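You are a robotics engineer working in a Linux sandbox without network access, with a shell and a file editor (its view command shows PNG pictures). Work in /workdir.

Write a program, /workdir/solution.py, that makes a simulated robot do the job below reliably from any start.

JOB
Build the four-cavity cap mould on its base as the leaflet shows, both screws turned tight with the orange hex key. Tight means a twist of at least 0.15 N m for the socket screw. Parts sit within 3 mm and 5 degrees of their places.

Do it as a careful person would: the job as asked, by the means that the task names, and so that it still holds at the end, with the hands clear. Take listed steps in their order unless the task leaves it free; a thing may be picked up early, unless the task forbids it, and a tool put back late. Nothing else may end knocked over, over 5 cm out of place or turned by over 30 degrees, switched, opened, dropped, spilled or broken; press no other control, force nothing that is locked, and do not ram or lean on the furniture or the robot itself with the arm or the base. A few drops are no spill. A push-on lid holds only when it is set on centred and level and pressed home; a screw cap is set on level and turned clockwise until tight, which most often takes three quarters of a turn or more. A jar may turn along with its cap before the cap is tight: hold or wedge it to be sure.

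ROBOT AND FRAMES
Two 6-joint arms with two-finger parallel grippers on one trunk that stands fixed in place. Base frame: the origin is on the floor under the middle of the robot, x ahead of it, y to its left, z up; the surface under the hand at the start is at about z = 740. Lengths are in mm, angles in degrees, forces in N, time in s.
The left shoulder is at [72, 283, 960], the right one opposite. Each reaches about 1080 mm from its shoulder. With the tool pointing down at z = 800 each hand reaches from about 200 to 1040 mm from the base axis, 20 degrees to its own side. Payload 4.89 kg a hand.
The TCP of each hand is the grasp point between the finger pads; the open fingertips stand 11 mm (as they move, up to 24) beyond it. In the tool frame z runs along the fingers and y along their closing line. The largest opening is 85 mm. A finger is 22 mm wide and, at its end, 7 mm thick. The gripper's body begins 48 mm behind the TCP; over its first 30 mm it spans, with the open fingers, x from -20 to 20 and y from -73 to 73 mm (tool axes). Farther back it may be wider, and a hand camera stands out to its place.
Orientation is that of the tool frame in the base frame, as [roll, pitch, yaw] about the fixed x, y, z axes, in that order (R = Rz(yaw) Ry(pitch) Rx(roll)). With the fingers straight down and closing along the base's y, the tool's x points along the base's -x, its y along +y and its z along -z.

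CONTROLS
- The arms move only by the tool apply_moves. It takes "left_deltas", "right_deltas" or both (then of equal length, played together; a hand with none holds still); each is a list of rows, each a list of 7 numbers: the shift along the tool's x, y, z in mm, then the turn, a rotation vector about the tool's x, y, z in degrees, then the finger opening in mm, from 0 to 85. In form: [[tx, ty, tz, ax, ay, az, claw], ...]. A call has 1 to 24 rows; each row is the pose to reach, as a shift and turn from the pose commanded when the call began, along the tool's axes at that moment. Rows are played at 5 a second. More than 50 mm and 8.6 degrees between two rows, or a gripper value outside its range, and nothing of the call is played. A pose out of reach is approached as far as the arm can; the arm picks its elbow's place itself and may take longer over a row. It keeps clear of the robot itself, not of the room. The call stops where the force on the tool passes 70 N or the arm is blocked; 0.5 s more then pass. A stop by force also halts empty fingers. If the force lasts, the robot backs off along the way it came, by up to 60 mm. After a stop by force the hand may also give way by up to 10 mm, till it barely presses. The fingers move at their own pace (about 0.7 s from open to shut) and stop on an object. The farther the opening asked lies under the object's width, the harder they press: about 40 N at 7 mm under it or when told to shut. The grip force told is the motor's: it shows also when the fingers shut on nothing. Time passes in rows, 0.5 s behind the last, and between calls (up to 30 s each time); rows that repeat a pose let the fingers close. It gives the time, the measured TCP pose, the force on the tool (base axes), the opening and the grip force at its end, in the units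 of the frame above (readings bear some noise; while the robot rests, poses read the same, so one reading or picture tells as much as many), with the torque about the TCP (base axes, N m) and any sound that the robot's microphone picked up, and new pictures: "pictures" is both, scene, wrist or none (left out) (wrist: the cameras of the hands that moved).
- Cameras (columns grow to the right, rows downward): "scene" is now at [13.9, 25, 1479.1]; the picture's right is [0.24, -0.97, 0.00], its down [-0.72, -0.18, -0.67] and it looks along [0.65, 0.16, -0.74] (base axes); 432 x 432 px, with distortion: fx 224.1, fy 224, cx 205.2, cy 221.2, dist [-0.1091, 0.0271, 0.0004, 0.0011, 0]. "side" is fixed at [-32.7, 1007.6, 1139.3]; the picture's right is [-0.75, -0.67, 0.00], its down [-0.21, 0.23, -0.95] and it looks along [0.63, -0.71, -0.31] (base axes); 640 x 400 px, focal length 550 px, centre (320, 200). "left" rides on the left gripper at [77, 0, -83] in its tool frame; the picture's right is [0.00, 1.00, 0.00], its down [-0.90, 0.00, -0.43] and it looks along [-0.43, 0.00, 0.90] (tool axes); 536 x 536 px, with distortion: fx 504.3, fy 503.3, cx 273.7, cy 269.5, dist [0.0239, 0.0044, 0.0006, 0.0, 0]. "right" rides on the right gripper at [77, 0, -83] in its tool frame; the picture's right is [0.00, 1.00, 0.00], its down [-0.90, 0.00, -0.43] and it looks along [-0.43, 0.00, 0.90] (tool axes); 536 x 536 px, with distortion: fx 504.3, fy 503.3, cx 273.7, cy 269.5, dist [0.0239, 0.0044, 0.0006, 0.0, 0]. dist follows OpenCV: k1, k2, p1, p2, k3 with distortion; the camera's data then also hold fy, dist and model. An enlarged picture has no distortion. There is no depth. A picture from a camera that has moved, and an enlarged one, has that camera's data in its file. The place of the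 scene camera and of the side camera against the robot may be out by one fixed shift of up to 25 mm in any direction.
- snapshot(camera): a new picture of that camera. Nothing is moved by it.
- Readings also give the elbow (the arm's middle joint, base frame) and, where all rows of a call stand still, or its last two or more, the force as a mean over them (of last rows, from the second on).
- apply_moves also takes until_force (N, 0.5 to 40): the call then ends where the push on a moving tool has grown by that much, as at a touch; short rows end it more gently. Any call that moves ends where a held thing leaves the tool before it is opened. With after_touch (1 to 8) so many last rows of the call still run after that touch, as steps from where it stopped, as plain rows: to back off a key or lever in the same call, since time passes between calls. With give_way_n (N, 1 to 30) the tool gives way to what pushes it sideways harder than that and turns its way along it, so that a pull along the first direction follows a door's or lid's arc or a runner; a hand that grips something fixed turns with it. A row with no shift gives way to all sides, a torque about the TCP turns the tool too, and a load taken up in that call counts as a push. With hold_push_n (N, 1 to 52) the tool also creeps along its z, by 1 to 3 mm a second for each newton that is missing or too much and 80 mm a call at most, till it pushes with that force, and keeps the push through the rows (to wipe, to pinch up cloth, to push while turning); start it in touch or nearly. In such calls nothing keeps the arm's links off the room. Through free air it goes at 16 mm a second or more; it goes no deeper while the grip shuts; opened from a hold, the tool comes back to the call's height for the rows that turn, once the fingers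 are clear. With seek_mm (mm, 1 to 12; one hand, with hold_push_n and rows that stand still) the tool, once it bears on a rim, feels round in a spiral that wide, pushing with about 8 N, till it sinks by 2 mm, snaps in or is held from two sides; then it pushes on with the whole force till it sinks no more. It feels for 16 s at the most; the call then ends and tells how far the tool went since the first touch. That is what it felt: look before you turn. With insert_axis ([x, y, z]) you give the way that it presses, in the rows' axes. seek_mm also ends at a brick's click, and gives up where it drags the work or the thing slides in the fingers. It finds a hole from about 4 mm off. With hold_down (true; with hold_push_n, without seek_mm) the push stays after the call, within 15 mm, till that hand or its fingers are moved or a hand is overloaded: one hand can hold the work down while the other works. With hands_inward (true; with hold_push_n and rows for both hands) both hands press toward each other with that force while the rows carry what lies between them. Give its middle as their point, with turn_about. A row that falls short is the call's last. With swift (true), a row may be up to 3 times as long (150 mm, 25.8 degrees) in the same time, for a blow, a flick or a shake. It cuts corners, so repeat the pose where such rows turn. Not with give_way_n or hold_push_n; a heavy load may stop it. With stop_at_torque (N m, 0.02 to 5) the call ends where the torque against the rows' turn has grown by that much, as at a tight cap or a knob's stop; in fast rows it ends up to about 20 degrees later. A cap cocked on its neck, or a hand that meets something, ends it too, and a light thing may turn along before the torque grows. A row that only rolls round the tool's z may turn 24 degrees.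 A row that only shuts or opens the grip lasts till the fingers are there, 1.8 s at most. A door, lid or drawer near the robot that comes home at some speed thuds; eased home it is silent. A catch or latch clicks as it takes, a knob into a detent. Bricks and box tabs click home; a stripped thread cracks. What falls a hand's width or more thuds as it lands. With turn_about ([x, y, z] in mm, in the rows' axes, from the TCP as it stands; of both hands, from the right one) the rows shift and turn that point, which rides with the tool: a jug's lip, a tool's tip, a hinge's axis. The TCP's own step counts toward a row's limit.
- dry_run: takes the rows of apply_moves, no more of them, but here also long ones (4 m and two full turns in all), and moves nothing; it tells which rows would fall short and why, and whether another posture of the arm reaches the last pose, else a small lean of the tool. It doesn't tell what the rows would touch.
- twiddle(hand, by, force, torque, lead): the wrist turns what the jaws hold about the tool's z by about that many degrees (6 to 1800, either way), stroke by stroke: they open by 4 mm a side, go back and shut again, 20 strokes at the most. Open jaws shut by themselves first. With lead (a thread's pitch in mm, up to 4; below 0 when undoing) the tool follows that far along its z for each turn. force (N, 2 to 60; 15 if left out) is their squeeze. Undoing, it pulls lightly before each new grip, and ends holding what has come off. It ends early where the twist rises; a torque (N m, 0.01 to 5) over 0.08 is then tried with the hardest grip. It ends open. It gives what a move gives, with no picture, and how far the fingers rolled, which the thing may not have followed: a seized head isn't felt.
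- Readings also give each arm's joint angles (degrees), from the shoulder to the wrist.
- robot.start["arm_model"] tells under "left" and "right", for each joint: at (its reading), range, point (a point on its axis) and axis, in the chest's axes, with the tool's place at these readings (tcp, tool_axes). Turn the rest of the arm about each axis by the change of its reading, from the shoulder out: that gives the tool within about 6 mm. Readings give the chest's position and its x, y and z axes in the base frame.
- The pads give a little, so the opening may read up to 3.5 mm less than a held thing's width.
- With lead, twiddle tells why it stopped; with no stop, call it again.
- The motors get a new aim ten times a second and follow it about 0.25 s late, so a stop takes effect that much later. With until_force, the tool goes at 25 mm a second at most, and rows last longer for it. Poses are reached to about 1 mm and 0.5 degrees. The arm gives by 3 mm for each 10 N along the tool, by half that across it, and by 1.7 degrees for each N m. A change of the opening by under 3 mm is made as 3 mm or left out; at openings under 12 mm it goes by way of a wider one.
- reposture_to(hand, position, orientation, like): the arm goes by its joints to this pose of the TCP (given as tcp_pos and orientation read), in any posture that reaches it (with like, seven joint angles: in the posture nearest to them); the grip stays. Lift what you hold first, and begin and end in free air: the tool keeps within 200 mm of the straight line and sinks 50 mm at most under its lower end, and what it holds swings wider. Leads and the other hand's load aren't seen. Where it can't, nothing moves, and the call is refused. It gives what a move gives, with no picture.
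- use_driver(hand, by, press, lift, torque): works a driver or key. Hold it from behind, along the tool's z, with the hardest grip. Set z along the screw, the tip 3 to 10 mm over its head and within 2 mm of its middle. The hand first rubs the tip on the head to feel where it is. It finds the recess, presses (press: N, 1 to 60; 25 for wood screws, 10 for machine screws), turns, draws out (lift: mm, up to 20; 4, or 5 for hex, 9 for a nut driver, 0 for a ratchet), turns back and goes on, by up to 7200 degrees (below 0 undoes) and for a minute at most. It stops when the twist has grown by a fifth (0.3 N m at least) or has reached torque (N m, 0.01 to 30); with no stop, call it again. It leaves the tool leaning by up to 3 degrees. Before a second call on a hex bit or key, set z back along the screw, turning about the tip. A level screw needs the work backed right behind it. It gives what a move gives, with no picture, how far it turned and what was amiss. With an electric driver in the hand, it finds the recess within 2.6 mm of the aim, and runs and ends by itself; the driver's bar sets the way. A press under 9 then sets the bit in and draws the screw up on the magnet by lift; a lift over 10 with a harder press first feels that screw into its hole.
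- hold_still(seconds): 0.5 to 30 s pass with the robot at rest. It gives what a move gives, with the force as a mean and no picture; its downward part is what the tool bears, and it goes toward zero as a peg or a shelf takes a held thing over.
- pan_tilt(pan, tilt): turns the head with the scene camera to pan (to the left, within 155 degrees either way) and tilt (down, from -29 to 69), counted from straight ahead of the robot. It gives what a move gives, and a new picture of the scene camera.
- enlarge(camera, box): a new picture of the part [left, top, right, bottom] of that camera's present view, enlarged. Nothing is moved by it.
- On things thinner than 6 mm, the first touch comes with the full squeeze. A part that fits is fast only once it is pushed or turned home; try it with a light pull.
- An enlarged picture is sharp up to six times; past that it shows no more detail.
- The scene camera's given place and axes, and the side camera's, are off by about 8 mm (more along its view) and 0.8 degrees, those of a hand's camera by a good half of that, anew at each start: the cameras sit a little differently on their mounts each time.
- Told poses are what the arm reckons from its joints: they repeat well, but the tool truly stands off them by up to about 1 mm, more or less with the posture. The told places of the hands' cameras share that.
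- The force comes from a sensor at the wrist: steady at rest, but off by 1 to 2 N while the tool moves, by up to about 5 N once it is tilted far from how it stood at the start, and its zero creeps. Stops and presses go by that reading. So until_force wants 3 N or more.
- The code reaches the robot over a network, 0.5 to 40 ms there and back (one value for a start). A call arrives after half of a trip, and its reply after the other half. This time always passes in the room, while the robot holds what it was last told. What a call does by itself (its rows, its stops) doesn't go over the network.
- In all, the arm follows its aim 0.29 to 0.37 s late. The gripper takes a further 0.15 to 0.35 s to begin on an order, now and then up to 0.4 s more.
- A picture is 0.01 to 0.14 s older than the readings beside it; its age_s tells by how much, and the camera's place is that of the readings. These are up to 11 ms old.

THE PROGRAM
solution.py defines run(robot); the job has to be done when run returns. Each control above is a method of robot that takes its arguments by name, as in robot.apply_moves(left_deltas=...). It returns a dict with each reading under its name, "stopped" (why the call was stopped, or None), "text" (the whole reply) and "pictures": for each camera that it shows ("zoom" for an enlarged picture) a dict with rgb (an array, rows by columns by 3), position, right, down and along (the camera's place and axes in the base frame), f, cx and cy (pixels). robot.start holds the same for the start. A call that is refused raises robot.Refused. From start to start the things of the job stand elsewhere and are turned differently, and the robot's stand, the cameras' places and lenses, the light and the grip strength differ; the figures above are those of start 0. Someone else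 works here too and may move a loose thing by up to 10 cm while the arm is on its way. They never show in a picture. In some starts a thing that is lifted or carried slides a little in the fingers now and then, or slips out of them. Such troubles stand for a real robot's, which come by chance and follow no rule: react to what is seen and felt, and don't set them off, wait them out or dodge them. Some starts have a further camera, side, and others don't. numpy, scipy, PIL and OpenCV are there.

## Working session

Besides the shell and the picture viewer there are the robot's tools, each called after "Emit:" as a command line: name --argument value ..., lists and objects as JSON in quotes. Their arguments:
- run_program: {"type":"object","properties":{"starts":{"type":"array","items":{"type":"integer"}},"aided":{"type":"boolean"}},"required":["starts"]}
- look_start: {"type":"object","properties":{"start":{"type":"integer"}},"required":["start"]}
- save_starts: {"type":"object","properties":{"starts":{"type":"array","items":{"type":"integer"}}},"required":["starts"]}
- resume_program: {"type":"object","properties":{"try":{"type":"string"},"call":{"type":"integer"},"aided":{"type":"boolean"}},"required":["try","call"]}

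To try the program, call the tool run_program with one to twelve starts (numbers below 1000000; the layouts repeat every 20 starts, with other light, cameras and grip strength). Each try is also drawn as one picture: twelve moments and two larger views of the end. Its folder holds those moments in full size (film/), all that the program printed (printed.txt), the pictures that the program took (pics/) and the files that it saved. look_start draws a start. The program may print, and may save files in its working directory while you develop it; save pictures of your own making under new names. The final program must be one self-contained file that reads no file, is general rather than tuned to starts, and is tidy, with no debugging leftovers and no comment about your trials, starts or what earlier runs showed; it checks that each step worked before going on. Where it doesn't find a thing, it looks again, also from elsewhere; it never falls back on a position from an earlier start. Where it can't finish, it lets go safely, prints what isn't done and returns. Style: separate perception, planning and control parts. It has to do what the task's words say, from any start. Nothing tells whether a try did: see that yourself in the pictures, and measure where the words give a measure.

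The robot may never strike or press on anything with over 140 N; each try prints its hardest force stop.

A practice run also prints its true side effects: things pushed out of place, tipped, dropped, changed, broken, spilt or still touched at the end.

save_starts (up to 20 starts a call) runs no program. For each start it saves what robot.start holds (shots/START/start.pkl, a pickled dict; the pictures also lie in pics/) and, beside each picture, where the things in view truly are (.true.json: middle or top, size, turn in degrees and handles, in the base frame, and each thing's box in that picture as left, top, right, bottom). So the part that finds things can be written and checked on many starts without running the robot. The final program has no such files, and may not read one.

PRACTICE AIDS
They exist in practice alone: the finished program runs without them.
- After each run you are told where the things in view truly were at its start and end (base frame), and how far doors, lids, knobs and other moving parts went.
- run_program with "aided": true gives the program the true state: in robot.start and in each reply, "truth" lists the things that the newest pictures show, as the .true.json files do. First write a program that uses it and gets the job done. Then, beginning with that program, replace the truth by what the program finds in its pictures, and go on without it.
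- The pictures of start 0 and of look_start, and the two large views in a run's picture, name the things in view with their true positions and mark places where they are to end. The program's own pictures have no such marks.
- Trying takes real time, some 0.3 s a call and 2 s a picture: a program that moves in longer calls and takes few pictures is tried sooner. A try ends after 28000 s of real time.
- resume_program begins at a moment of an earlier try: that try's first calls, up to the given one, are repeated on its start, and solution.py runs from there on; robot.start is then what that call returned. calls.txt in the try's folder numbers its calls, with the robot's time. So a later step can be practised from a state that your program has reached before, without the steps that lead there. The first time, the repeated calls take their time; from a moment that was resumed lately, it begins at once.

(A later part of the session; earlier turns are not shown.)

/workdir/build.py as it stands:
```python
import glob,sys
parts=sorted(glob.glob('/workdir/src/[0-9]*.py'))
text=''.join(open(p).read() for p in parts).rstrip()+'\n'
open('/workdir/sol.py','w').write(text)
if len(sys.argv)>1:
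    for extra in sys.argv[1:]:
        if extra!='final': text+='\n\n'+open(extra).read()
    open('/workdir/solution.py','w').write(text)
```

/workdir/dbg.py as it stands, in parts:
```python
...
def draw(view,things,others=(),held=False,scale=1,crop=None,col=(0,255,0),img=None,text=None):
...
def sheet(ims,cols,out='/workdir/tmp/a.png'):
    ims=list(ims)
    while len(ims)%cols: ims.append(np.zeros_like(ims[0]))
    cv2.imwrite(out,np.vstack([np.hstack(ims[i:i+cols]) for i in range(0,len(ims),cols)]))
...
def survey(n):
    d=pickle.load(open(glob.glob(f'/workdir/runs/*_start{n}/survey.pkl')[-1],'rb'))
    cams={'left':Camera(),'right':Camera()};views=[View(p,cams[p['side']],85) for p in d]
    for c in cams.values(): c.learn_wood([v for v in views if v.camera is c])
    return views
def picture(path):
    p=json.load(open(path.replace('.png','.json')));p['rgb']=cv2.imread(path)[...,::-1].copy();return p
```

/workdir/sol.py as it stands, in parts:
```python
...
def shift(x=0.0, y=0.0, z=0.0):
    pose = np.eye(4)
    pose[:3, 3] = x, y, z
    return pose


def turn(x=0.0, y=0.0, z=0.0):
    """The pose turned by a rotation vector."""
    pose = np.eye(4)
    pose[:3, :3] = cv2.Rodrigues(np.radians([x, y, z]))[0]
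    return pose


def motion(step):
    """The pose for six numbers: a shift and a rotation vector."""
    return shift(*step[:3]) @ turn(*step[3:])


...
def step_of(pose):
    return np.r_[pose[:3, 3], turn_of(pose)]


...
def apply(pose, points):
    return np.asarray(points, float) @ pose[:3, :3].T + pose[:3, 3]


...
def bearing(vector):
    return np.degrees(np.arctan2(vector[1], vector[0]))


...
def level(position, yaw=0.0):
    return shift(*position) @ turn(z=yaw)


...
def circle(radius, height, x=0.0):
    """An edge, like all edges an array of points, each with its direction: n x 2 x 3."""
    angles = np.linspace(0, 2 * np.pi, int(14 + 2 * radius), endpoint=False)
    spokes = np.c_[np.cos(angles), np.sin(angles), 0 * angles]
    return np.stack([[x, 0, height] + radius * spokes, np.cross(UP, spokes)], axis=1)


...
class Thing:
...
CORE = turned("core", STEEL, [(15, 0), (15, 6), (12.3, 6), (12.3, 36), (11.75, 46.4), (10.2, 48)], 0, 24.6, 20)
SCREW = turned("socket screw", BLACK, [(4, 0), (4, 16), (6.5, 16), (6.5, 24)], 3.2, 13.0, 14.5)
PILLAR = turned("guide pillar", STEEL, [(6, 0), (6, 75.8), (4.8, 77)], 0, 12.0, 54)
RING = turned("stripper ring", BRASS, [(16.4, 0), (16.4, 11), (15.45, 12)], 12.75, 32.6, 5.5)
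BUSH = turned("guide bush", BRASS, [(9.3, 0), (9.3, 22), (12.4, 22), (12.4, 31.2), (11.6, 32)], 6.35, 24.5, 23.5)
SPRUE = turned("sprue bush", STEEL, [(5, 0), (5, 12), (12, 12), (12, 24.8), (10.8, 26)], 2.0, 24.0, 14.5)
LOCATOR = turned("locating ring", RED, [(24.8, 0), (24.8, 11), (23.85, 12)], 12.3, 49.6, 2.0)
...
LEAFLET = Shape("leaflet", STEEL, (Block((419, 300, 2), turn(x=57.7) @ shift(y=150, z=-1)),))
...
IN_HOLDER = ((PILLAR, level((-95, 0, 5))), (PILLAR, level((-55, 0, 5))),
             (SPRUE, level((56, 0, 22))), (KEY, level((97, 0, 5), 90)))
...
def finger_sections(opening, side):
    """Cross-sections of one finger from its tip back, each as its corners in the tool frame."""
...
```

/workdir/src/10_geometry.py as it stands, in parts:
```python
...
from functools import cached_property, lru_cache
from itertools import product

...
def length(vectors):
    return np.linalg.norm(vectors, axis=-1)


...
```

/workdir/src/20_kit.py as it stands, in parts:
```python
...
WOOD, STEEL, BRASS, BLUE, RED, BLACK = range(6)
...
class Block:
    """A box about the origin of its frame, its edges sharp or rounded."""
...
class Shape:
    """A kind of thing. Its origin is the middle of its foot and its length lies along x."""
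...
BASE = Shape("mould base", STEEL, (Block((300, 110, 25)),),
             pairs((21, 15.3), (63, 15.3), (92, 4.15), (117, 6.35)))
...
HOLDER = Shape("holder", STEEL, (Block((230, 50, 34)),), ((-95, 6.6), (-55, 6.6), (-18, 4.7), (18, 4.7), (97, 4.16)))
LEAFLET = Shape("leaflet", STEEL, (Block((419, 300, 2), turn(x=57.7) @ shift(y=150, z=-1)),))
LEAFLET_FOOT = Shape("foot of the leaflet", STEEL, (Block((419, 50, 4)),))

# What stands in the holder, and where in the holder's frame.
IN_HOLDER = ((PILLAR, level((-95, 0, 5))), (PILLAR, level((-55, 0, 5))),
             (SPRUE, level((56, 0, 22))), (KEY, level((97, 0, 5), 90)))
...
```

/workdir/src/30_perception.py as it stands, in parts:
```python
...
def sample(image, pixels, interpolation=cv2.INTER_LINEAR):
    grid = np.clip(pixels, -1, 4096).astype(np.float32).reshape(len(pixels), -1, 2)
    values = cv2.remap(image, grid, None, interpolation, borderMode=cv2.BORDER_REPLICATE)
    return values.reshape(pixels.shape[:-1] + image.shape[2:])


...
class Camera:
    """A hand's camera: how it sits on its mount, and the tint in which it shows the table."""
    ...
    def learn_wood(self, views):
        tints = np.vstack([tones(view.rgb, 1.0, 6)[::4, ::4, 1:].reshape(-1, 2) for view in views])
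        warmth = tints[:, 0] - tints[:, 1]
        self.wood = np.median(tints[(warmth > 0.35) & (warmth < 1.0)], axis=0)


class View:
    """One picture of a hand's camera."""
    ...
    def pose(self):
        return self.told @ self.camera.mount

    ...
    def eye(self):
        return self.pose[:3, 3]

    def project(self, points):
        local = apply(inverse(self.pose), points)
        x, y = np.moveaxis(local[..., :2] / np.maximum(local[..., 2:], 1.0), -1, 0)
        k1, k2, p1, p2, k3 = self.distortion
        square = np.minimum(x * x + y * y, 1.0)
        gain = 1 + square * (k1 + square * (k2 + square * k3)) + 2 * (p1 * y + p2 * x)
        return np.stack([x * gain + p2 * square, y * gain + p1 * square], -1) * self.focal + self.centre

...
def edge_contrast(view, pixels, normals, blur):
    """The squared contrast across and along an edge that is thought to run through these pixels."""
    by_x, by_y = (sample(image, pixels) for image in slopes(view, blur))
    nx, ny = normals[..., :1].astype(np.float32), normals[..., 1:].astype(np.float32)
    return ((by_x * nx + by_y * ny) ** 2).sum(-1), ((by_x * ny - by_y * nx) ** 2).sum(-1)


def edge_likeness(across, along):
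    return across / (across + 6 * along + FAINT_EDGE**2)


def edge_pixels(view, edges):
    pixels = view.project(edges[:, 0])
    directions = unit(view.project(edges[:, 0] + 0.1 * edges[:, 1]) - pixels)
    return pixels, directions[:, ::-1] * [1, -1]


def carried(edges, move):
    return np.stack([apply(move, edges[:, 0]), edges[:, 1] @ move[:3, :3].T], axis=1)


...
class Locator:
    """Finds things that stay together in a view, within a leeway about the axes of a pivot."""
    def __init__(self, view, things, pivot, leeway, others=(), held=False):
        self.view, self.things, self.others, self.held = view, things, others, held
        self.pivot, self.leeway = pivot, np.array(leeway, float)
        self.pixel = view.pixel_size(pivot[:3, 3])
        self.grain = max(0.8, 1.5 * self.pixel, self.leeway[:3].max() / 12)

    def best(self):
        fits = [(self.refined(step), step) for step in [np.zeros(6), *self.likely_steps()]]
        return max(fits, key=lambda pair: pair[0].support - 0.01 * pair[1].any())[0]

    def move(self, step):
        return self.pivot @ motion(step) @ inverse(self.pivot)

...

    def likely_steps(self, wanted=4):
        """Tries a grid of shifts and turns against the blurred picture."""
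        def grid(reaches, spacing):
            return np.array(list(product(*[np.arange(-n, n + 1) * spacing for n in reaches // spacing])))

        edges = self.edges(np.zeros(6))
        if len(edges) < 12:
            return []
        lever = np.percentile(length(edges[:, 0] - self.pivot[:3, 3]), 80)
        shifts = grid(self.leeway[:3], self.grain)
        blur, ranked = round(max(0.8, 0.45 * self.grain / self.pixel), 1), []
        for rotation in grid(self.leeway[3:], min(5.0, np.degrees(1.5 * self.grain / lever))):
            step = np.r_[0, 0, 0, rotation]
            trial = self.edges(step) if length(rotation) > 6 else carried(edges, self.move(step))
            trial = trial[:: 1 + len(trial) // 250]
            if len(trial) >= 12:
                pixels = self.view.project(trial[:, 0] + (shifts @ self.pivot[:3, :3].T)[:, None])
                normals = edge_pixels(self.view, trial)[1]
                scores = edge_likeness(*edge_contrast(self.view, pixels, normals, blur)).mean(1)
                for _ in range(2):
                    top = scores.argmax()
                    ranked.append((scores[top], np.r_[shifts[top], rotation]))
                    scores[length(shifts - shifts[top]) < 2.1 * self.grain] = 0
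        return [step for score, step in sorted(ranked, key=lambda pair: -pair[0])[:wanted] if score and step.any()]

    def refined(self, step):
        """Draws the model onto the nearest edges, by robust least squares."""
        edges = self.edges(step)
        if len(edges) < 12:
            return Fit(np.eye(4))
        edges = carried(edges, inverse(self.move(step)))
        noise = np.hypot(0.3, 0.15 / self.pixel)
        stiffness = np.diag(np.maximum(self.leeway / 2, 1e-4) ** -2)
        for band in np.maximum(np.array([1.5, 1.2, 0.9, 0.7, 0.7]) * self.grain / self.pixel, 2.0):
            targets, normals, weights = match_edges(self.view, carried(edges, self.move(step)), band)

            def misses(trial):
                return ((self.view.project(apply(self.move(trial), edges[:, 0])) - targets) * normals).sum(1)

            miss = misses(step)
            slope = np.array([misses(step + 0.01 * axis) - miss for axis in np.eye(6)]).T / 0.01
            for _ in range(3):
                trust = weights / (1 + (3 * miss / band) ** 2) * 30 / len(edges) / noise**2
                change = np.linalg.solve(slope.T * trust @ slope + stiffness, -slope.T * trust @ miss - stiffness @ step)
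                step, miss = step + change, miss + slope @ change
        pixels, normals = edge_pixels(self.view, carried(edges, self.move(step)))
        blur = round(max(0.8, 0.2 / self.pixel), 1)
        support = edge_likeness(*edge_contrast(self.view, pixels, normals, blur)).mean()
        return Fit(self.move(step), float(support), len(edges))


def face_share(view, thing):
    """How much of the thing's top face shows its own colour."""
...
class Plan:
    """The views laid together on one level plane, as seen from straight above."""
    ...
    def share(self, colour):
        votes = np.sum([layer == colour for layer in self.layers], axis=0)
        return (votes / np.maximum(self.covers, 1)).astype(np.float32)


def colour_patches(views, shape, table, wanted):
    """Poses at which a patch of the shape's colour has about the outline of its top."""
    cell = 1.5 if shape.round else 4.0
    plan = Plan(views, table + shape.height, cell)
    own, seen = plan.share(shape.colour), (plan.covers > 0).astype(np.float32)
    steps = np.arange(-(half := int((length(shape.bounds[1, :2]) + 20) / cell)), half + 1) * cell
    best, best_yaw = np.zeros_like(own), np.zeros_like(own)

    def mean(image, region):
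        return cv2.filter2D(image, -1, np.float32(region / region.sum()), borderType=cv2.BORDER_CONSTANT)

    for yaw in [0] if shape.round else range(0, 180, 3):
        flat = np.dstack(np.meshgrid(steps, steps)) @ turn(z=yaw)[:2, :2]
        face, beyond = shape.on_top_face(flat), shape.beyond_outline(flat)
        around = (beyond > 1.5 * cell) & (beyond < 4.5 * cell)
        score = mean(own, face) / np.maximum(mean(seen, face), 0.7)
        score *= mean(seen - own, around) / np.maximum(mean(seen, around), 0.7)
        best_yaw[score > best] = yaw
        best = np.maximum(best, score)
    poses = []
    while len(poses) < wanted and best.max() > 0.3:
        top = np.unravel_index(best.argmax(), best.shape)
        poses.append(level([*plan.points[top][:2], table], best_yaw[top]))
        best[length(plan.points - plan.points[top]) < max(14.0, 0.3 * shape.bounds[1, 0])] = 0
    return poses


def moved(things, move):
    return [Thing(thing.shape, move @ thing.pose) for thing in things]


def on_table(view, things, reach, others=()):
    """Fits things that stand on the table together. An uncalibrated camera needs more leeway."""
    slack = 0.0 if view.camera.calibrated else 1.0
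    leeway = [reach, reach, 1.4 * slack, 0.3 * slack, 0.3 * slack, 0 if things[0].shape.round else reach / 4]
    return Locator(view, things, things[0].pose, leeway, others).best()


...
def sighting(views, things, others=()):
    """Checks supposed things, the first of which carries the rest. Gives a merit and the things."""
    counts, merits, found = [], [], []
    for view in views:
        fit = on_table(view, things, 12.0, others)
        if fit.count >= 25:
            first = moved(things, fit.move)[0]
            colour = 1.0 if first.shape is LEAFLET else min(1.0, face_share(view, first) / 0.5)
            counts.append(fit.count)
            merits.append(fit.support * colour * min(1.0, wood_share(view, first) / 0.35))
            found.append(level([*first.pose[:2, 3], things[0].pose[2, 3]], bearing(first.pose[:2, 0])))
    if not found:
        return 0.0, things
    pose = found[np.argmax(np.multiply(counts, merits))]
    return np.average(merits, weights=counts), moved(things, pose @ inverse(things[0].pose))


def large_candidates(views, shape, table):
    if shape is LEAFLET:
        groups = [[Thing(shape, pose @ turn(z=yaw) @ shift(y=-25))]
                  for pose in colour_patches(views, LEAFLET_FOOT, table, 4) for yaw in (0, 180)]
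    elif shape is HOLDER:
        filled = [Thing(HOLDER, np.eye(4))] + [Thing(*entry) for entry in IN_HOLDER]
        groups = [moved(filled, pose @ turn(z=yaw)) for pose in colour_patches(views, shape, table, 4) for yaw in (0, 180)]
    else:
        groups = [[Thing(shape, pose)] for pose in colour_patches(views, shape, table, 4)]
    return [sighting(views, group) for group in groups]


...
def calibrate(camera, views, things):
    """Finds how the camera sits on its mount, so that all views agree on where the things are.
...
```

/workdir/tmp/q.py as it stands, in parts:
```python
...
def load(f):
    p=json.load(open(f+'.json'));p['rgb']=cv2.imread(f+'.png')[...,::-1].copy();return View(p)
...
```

View /workdir/tmp/a.png

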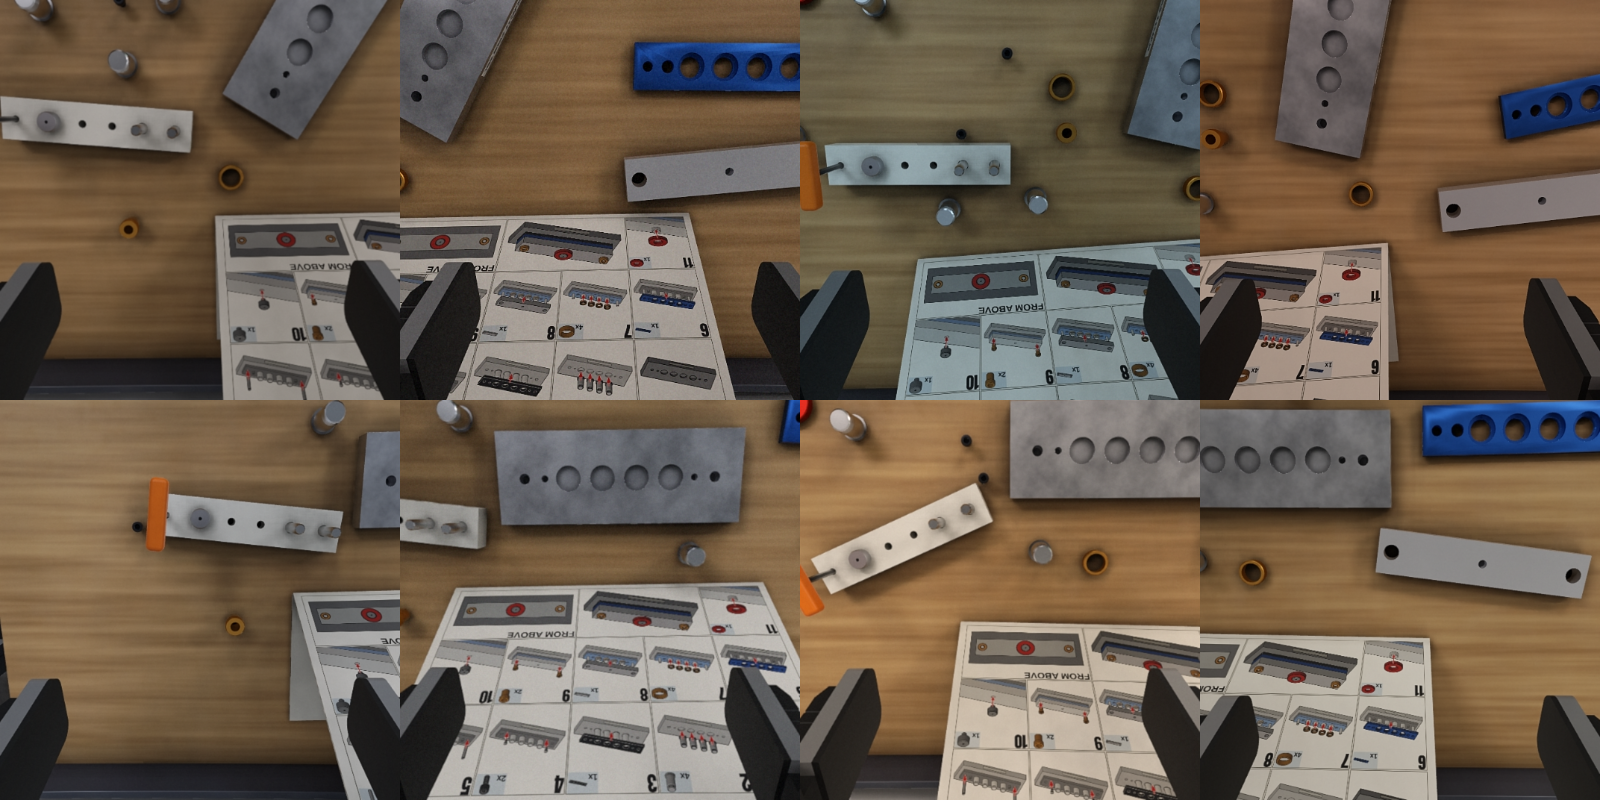

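```bash
cd /workdir && python3 - <<'E'
from dbg import *
ims=[]
for n,g,i in ((28,(643,300,-90),6),(39,(780,181,-85),6)):
    v=survey(n)[i];best=None
    for dy in range(-60,61,20):
      for dx in (-20,0,20):
        th=Thing(LEAFLET,level([g[0]+dx,g[1]+dy,740],g[2]));f=Locator(v,[th],th.pose,[14,14,1.4,.3,.3,3]).best()
        if best is None or f.support>best[0]: best=(f.support,f.move@th.pose)
    print(best[0],step_of(best[1]))
    X,Y=np.meshgrid(np.arange(-225,225,.5),np.arange(260,-10,-.5))
    P=apply(best[1]@turn(x=57.7),np.dstack([X,Y,0*X]));im=sample(v.rgb,v.project(P))[...,::-1].copy()
    for s in range(0,260,20): cv2.putText(im,'-%d'%s,(0,int((260-s)*2)+4),0,.4,(0,255,255))
    for s in range(-200,201,40): cv2.putText(im,'|%d'%s,(int((225+s)*2)-1,535),0,.4,(0,255,255))
    ims.append(im)
sheet(ims,2)
E
```

```text
0.69012451171875 [674.16 332.19 740.06   0.22   0.07 -88.69]
0.9690109491348267 [780.15 181.3  740.    -0.06  -0.17 -85.48]
```

View /workdir/tmp/a.png

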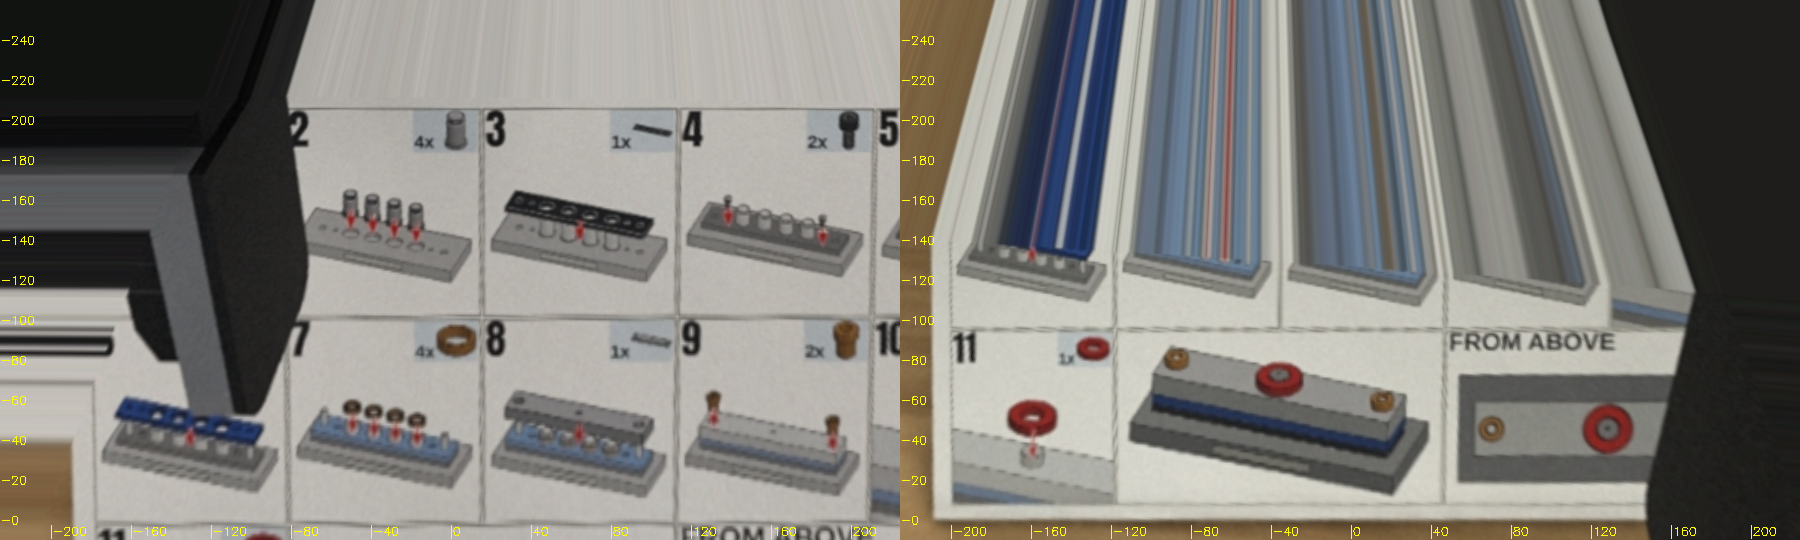

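```bash
cd /workdir && python3 - <<'E'
s=open('src/20_kit.py').read()
s=s.replace('''LEAFLET_FOOT = Shape("foot of the leaflet", STEEL, (Block((419, 50, 4)),))
''','''LEAFLET_MARKS = Shape("outer red rings of the leaflet's lowest row", RED, (Block((308, 16, 41)),), ((0, 135),))
LEAFLET_FROM_MARKS = shift(16, -26)
''')
open('src/20_kit.py','w').write(s)
s=open('src/30_perception.py').read()
s=s.replace("pose @ turn(z=yaw) @ shift(y=-25))]","pose @ turn(z=yaw) @ LEAFLET_FROM_MARKS)]").replace("LEAFLET_FOOT","LEAFLET_MARKS").replace("best.max() > 0.3:","best.max() > 0.25:")
open('src/30_perception.py','w').write(s)
E
python3 build.py; python3 - <<'E'
from dbg import *
for n in (20,22,27,28,29,39):
    views=survey(n)
    print(n,[(round(float(m),2),*map(round,g[0].pose[:2,3]),round(bearing(g[0].pose[:2,0]))) for m,g in large_candidates(views,LEAFLET,740)])
E
```

```text
20 [(0.15, 230, 18, -2), (0.19, 208, 83, -179), (0.19, 463, -15, 130), (0.18, 440, -76, -54), (0.15, 351, 231, 104), (0.16, 317, 186, -73), (0.21, 399, -72, 94), (0.15, 364, -98, -86)]
22 [(0.1, 466, -431, 127), (0.12, 446, -489, -53), (0.12, 220, -318, 176), (0.19, 246, -381, -7), (0.26, 403, -485, 90), (0.14, 338, -514, -89), (0.1, 301, -462, 50), (0.17, 237, -471, -132)]
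27 [(0.19, 196, -220, 159), (0.13, 217, -290, -23), (0.13, 429, -405, 118), (0.14, 412, -470, -63), (0.12, 395, -449, 97), (0.19, 341, -491, -84), (0.16, 203, -286, 172), (0.12, 225, -342, -8)]
28 [(0.15, 185, 100, 60), (0.13, 112, 92, -121), (0.21, 160, 364, 120), (0.19, 155, 303, -63), (0.11, 148, 113, 39), (0.13, 100, 143, -143), (0.17, 125, 327, 143), (0.16, 133, 265, -41)]
29 [(0.18, 385, -436, 86), (0.23, 319, -477, -90), (0.14, 441, -415, 118), (0.16, 404, -481, -62), (0.14, 248, -360, 0), (0.16, 192, -301, -178), (0.19, 328, -438, 60), (0.18, 249, -459, -117)]
39 [(0.5, 822, 222, 87), (0.96, 780, 181, -86), (0.38, 881, 466, 59), (0.15, 833, 456, -116), (0.15, 882, 237, 114), (0.24, 843, 182, -66), (0.11, 623, -285, 142), (0.13, 607, -345, -39)]
```

```bash
cd /workdir && python3 - <<'E'
import re
s=open('src/20_kit.py').read()
i=s.index('LEAFLET_MARKS');j=s.index('\n# What stands')
s=s[:i]+'''PRINTED_RINGS = np.array([[-160, 27, 43], [-36, 37, 59], [128, 24, 38]])  # red, in the leaflet's lowest row
'''+s[j:]
open('src/20_kit.py','w').write(s)
s=open('src/30_perception.py').read()
i=s.index('def large_candidates');j=s.index('    elif shape is HOLDER')
s=s[:i]+'''def leaflet_poses(views, table):
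    """Poses at which red spots lie as the rings printed on the leaflet do."""
    plan = Plan(views, table + PRINTED_RINGS[:, 2].mean(), 2.0)
    count, labels = cv2.connectedComponents(cv2.dilate(np.uint8(plan.share(RED) > 0), np.ones((3, 3))))
    spots = np.array([plan.points[labels == label].mean(0) for label in range(1, count)])
    rings, poses = PRINTED_RINGS * [1, 1, 0], []
    for first, last in permutations(spots, 2):
        pose = level([*first[:2], table], bearing(last - first) - bearing(rings[2] - rings[0])) @ shift(*-rings[0])
        if all(length((spots - ring)[:, :2]).min() < 22 for ring in apply(pose, rings)):
            poses.append(pose)
    return poses


def large_candidates(views, shape, table):
    if shape is LEAFLET:
        groups = [[Thing(shape, pose)] for pose in leaflet_poses(views, table)]
'''+s[j:]
s=s.replace("best.max() > 0.25:","best.max() > 0.3:")
open('src/30_perception.py','w').write(s)
E
sed -i 's/^from itertools import product/from itertools import permutations, product/' src/10_geometry.py
python3 build.py; python3 - <<'E'
from dbg import *
for n in (20,22,27,28,29,39):
    views=survey(n)
    print(n,[(round(float(m),2),*map(round,g[0].pose[:2,3]),round(bearing(g[0].pose[:2,0]))) for m,g in large_candidates(views,LEAFLET,740)])
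# calibration on the start-1 base views
d=pickle.load(open('runs/003_start1/views.pkl','rb'));print([p['tag'] for p in d])
cam=Camera();views=[View(p,cam,85) for p in d];cam.learn_wood(views)
things=[Thing(BASE,level([455,215,740],90))]
t=time.time();mv=calibrate(cam,views,things);print(time.time()-t,step_of(cam.mount),step_of(mv[0]@things[0].pose))
E
```

```text
20 [(0.94, 743, 206, -89)]
22 [(0.48, 878, 175, 94), (0.35, 879, 175, 94), (0.46, 878, 175, 94), (0.25, 812, 137, 42), (0.25, 810, 138, 44), (0.24, 806, 144, 45), (0.24, 807, 145, 49), (0.25, 841, 112, -88), (0.25, 841, 112, -88), (0.95, 635, 163, -89), (0.13, 758, 196, -46), (0.15, 756, 198, -47), (0.13, 764, 202, -44), (0.14, 764, 201, -44)]
27 [(0.95, 692, 28, -86)]
28 [(0.29, 821, 283, 86), (0.21, 779, 249, -89), (0.14, 786, 260, -90), (0.92, 598, 270, -89)]
29 [(0.09, 768, 111, -57), (0.97, 667, 87, -91)]
39 [(0.96, 780, 181, -85)]
['base', 'base', 'base', 'base', 'base', 'base', 'base', 'base', 'base', 'basez']
6.322483062744141 [ 5.81  1.95 -5.75  0.01 -0.24  1.12] [453.8  211.38 739.13   0.     0.    87.65]
```

```bash
cd /workdir && python3 - <<'E'
from dbg import *
d=pickle.load(open('runs/003_start1/views.pkl','rb'))
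cam=Camera();views=[View(p,cam,85) for p in d];cam.learn_wood(views)
things=[Thing(BASE,level([455,215,740],90))];ims=[]
for v in views:
    f=on_table(v,things,14);print(v.eye,f.support,f.count,step_of(f.move@things[0].pose))
cam.mount=motion([3.76,3.39,-7.43,.38,.37,-.26]);cam.calibrated=True
for v in views:
    f=on_table(v,things,6);print(f.support,f.count,step_of(f.move@things[0].pose))
    im=draw(v,moved(things,f.move))
    for side in (-1,1):
        for p in v.project(apply(v.tool,finger_sections(85,side))).reshape(-1,2): cv2.circle(im,tuple(p.astype(int)),2,(0,0,255))
    ims.append(im)
sheet(ims[:6],3)
E
```

```text
[351.2 211.9 978.1] 0.4052012264728546 427 [452.02 206.26 739.3    0.01   0.04  90.01]
[393.8 211.2 887.3] 0.30118244886398315 244 [454.57 204.25 739.93  -0.06  -0.06  88.79]
[411.1 139.5 937.1] 0.411852091550827 355 [458.28 203.86 738.77  -0.1    0.15  89.9 ]
[494.6 140.3 938.4] 0.43317174911499023 354 [460.12 210.24 738.1   -0.23   0.12  89.22]
[411.  282.7 938.7] 0.42766571044921875 352 [450.46 213.4  738.91   0.12  -0.09  87.61]
[495.1 282.5 938.5] 0.36477130651474 347 [452.34 219.89 738.95   0.1   -0.13  88.58]
[535.4 211.3 938.1] 0.40961283445358276 346 [455.96 218.53 738.03  -0.11  -0.1   88.83]
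[453.3 231.3 970.1] 0.4070357084274292 346 [450.1  215.96 739.12   0.03  -0.08  88.49]
[451.3 211.2 973.3] 0.4018680155277252 310 [453.15 208.78 739.2    0.02  -0.04  88.31]
[451.3 211.2 973.4] 0.3926366865634918 313 [453.15 208.33 739.09   0.01  -0.04  88.39]
0.8931989073753357 444 [453.58 211.29 740.     0.     0.    89.18]
0.545839250087738 258 [453.49 211.04 740.     0.     0.    89.68]
0.8343082666397095 359 [453.58 211.09 740.    -0.     0.    89.18]
0.8377593159675598 363 [453.46 211.38 740.    -0.     0.    89.18]
0.8411868810653687 364 [453.59 211.23 740.     0.    -0.    89.2 ]
0.7694854140281677 361 [453.53 211.57 740.     0.    -0.    89.31]
0.8321483731269836 359 [453.15 211.27 740.    -0.    -0.    89.23]
0.8735169768333435 352 [453.44 211.51 740.     0.    -0.    89.2 ]
0.8029947280883789 327 [453.67 211.33 740.    -0.     0.    89.21]
0.8085391521453857 327 [453.63 211.36 740.    -0.     0.    89.23]
```

View /workdir/tmp/a.png

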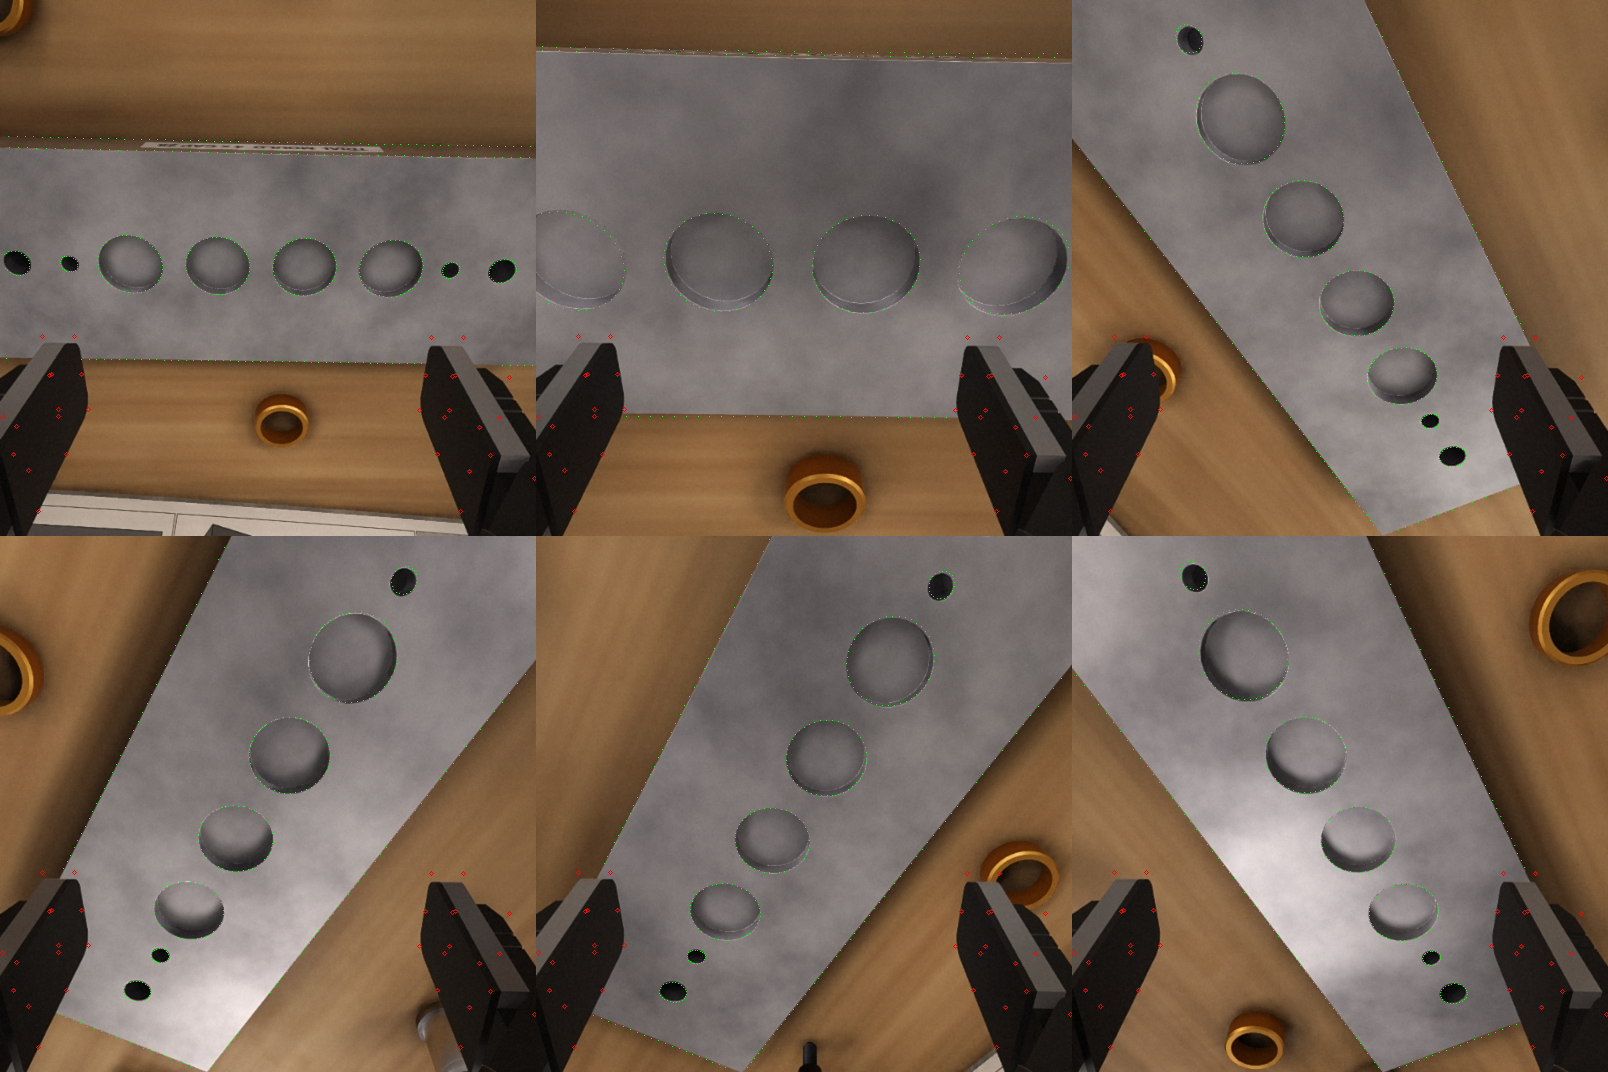

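```bash
cd /workdir && python3 - <<'E'
s=open('src/30_perception.py').read()
i=s.index('    def likely_steps');j=s.index('    def refined')
s=s[:i]+'''    def grids(self, points):
        """The shifts and the turns to try: each axis spaced by what it alone changes in the picture."""
        axes = np.flatnonzero(self.leeway > 0.5)
        flows = [(self.view.project(apply(self.move(np.eye(6)[axis]), points)) - self.view.project(points)).ravel()
                 for axis in axes]
        own_flows = np.abs(np.diag(np.linalg.qr(np.transpose(flows), mode="r"))) / np.sqrt(len(points))
        values = [[0.0]] * 6
        for axis, flow in zip(axes, own_flows):
            spacing = min(8.0, self.grain / self.pixel / max(flow, 1e-6))
            count = np.round(self.leeway[axis] / spacing - 0.2)
            values[axis] = np.arange(-count, count + 1) * spacing
        return np.array(list(product(*values[:3]))), np.array(list(product(*values[3:])))

    def likely_steps(self, wanted=4):
        """Tries a grid of shifts and turns against the blurred picture."""
        edges = self.edges(np.zeros(6))
        if len(edges) < 12:
            return []
        shifts, rotations = self.grids(edges[:, 0])
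        blur, ranked = round(max(0.8, 0.45 * self.grain / self.pixel), 1), []
        for rotation in rotations:
            step = np.r_[0, 0, 0, rotation]
            trial = self.edges(step) if length(rotation) > 6 else carried(edges, self.move(step))
            trial = trial[:: 1 + len(trial) // 200]
            if len(trial) >= 12:
                pixels = self.view.project(trial[:, 0] + (shifts @ self.pivot[:3, :3].T)[:, None])
                normals = edge_pixels(self.view, trial)[1]
                scores = edge_likeness(*edge_contrast(self.view, pixels, normals, blur)).mean(1)
                for _ in range(2):
                    top = scores.argmax()
                    ranked.append((scores[top], np.r_[shifts[top], rotation]))
                    scores[length(shifts - shifts[top]) < 2.1 * self.grain] = 0
        return [step for score, step in sorted(ranked, key=lambda pair: -pair[0])[:wanted] if score and step.any()]

'''+s[j:]
s=s.replace("self.leeway[:3].max() / 12","self.leeway[:3].max() / 9").replace("1.4 * slack, 0.3 * slack, 0.3 * slack","10 * slack, 0.5 * slack, 0.5 * slack")
s=s.replace("(1 + (3 * miss / band) ** 2)","(1 + (miss / max(1.2, band / 3)) ** 2)")
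s=s.replace('''            first = moved(things, fit.move)[0]
''','''            first = moved(things, fit.move)[0]
            ray = first.top - view.eye
            foot = first.pose[:3, 3] + ray * (things[0].top - first.top)[2] / ray[2]
''').replace("level([*first.pose[:2, 3], things[0].pose[2, 3]], bearing","level(foot, bearing")
open('src/30_perception.py','w').write(s)
E
python3 build.py; python3 - <<'E'
from dbg import *
d=pickle.load(open('runs/003_start1/views.pkl','rb'))
cam=Camera();views=[View(p,cam,85) for p in d];cam.learn_wood(views)
things=[Thing(BASE,level([455,215,740],90))]
for v in views:
    f=on_table(v,things,14);print(f.support,f.count,step_of(f.move@things[0].pose))
t=time.time();mv=calibrate(cam,views,things);print(time.time()-t,step_of(cam.mount),step_of(mv[0]@things[0].pose))
things=moved(things,mv[0])
for v in views:
    f=on_table(v,things,6);print(f.support,f.count,step_of(f.move@things[0].pose))
E
```

```text
0.9139349460601807 433 [455.89 205.85 731.31  -0.53  -0.34  88.79]
0.7184240221977234 261 [455.08 206.45 730.97  -0.34  -0.12  88.79]
0.9048691391944885 360 [458.98 210.39 731.47  -0.08  -0.44  88.74]
0.8834227919578552 360 [456.98 215.66 731.68   0.37  -0.21  88.82]
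0.8997319340705872 360 [450.09 206.9  731.61  -0.44   0.09  88.84]
0.8522405624389648 362 [448.05 212.22 731.28   0.05   0.33  88.79]
0.8526402711868286 351 [451.33 216.41 731.22   0.44   0.26  88.85]
0.9064725041389465 353 [448.18 212.42 731.41  -0.19   0.23  88.9 ]
0.8576046228408813 319 [451.72 206.02 731.24  -0.28   0.1   88.92]
0.860077977180481 319 [451.69 206.03 731.29  -0.28   0.05  88.92]
6.360565185546875 [ 3.9   3.87 -8.92  0.49  0.34 -0.14] [453.47 211.3  740.23   0.     0.    89.06]
0.915295422077179 447 [453.38 211.3  740.23  -0.    -0.    89.02]
0.7135099768638611 261 [453.45 211.28 740.23   0.     0.    89.04]
0.9068443179130554 360 [453.52 211.22 740.23  -0.    -0.    89.04]
0.8894843459129333 366 [453.44 211.43 740.23   0.     0.    89.04]
0.9005081653594971 364 [453.54 211.18 740.23  -0.    -0.    89.07]
0.848024845123291 361 [453.55 211.41 740.23   0.    -0.    89.1 ]
0.8535798788070679 361 [453.43 211.19 740.23   0.     0.    89.08]
0.9070863127708435 352 [453.44 211.42 740.23   0.    -0.    89.06]
0.869907021522522 327 [453.53 211.32 740.23  -0.     0.    89.08]
0.8709774613380432 327 [453.5  211.33 740.23  -0.     0.    89.08]
```

```bash
cd /workdir && cat >> dbg.py <<'E'
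def cam1():
    cam=Camera();cam.mount=motion([3.9,3.87,-8.92,.49,.34,-.14]);cam.calibrated=True
    cam.learn_wood([View(p,cam,85) for p in pickle.load(open('/workdir/runs/003_start1/views.pkl','rb'))]);return cam
E
python3 - <<'E'
from dbg import *
d=pickle.load(open('runs/004_start1/views.pkl','rb'));cam=cam1();ims=[]
S=dict(core=(CORE,0),ring=(RING,0),bush=(BUSH,0),red=(LOCATOR,0),screw=(SCREW,0),pillar=(PILLAR,5),sprue=(SPRUE,22))
H=Thing(HOLDER,level([511,-126,740.2],-93))
for p in d:
    if p['tag']=='holder_full':
        v=View(p,cam,85);g=moved([Thing(HOLDER,np.eye(4))]+[Thing(*e) for e in IN_HOLDER],H.pose);f=on_table(v,[H],6,g[1:]);H=moved([H],f.move)[0];print('holder',f.support,step_of(H.pose))
for p in d:
    k=p['tag'].split('_')[0]
    if k not in S: continue
    v=View(p,cam,85);th=Thing(S[k][0],level([*p['c'][:2],740.2+S[k][1]]));t=time.time()
    f=on_table(v,[th],8,[H]) if k!='pillar' else Locator(v,[th],th.pose@shift(z=15),[2,2,0,4,4,0],[H]).best()
    th=moved([th],f.move)[0];print(p['tag'],'%.2f'%f.support,f.count,th.top,'%.2f'%face_share(v,th),'%.2fs'%(time.time()-t))
    if 'full' not in p['tag']: ims.append(cv2.resize(draw(v,[th],[H],scale=2,crop=760),(380,380),interpolation=cv2.INTER_AREA))
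sheet(ims,5)
E
```

```text
holder 0.8342586159706116 [ 511.29 -126.86  740.2     0.     -0.    -93.22]
holder 0.8544954061508179 [ 511.22 -126.67  740.2    -0.      0.    -93.13]
holder 0.9241940379142761 [ 511.48 -127.34  740.2     0.      0.    -93.11]
core_full 0.64 180 [374.22  27.76 788.2 ] 0.74 0.21s
core 0.66 180 [374.34  27.66 788.2 ] 0.72 0.20s
core_full 0.80 128 [373.9  28.2 788.2] 0.74 0.10s
core 0.83 129 [373.69  28.14 788.2 ] 0.76 0.10s
ring_full 0.89 156 [337.37  97.33 752.2 ] 0.96 0.10s
ring 0.92 156 [337.32  97.34 752.2 ] 1.00 0.13s
ring_full 0.87 131 [337.26  97.45 752.2 ] 1.00 0.09s
ring 0.90 131 [337.17  97.37 752.2 ] 1.00 0.11s
bush_full 0.82 156 [ 272.56 -116.92  772.2 ] 0.99 0.09s
bush 0.82 156 [ 272.34 -116.76  772.2 ] 1.00 0.10s
bush_full 0.86 105 [ 272.11 -116.3   772.2 ] 1.00 0.09s
bush 0.87 105 [ 272.07 -116.34  772.2 ] 1.00 0.10s
red_full 0.90 192 [270.3  -11.15 752.2 ] 0.99 0.10s
red 0.90 191 [270.33 -11.36 752.2 ] 1.00 0.10s
red_full 0.91 164 [270.76 -10.99 752.2 ] 1.00 0.10s
red 0.86 164 [270.54 -11.04 752.2 ] 1.00 0.11s
screw_full 0.80 89 [543.95  69.96 764.2 ] 0.83 0.09s
screw 0.82 89 [543.89  70.03 764.2 ] 0.78 0.11s
screw_full 0.75 62 [543.15  70.61 764.2 ] 1.00 0.09s
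screw 0.68 62 [543.17  70.61 764.2 ] 0.99 0.10s
pillar_full 0.67 69 [517.03 -32.58 822.19] 0.97 0.10s
pillar 0.71 69 [516.88 -32.5  822.2 ] 0.98 0.11s
pillar_full 0.80 55 [516.12 -31.86 822.19] 0.98 0.08s
pillar 0.87 55 [516.1  -31.92 822.19] 0.98 0.10s
sprue_full 0.68 121 [ 509.6  -183.13  788.2 ] 1.00 0.09s
sprue 0.63 121 [ 509.22 -183.04  788.2 ] 1.00 0.11s
sprue_full 0.64 120 [ 509.07 -182.93  788.2 ] 1.00 0.08s
sprue 0.59 120 [ 508.94 -182.98  788.2 ] 1.00 0.10s
sprue_full 0.62 95 [ 508.83 -182.63  788.2 ] 1.00 0.09s
sprue 0.69 95 [ 508.78 -182.68  788.2 ] 1.00 0.11s
```

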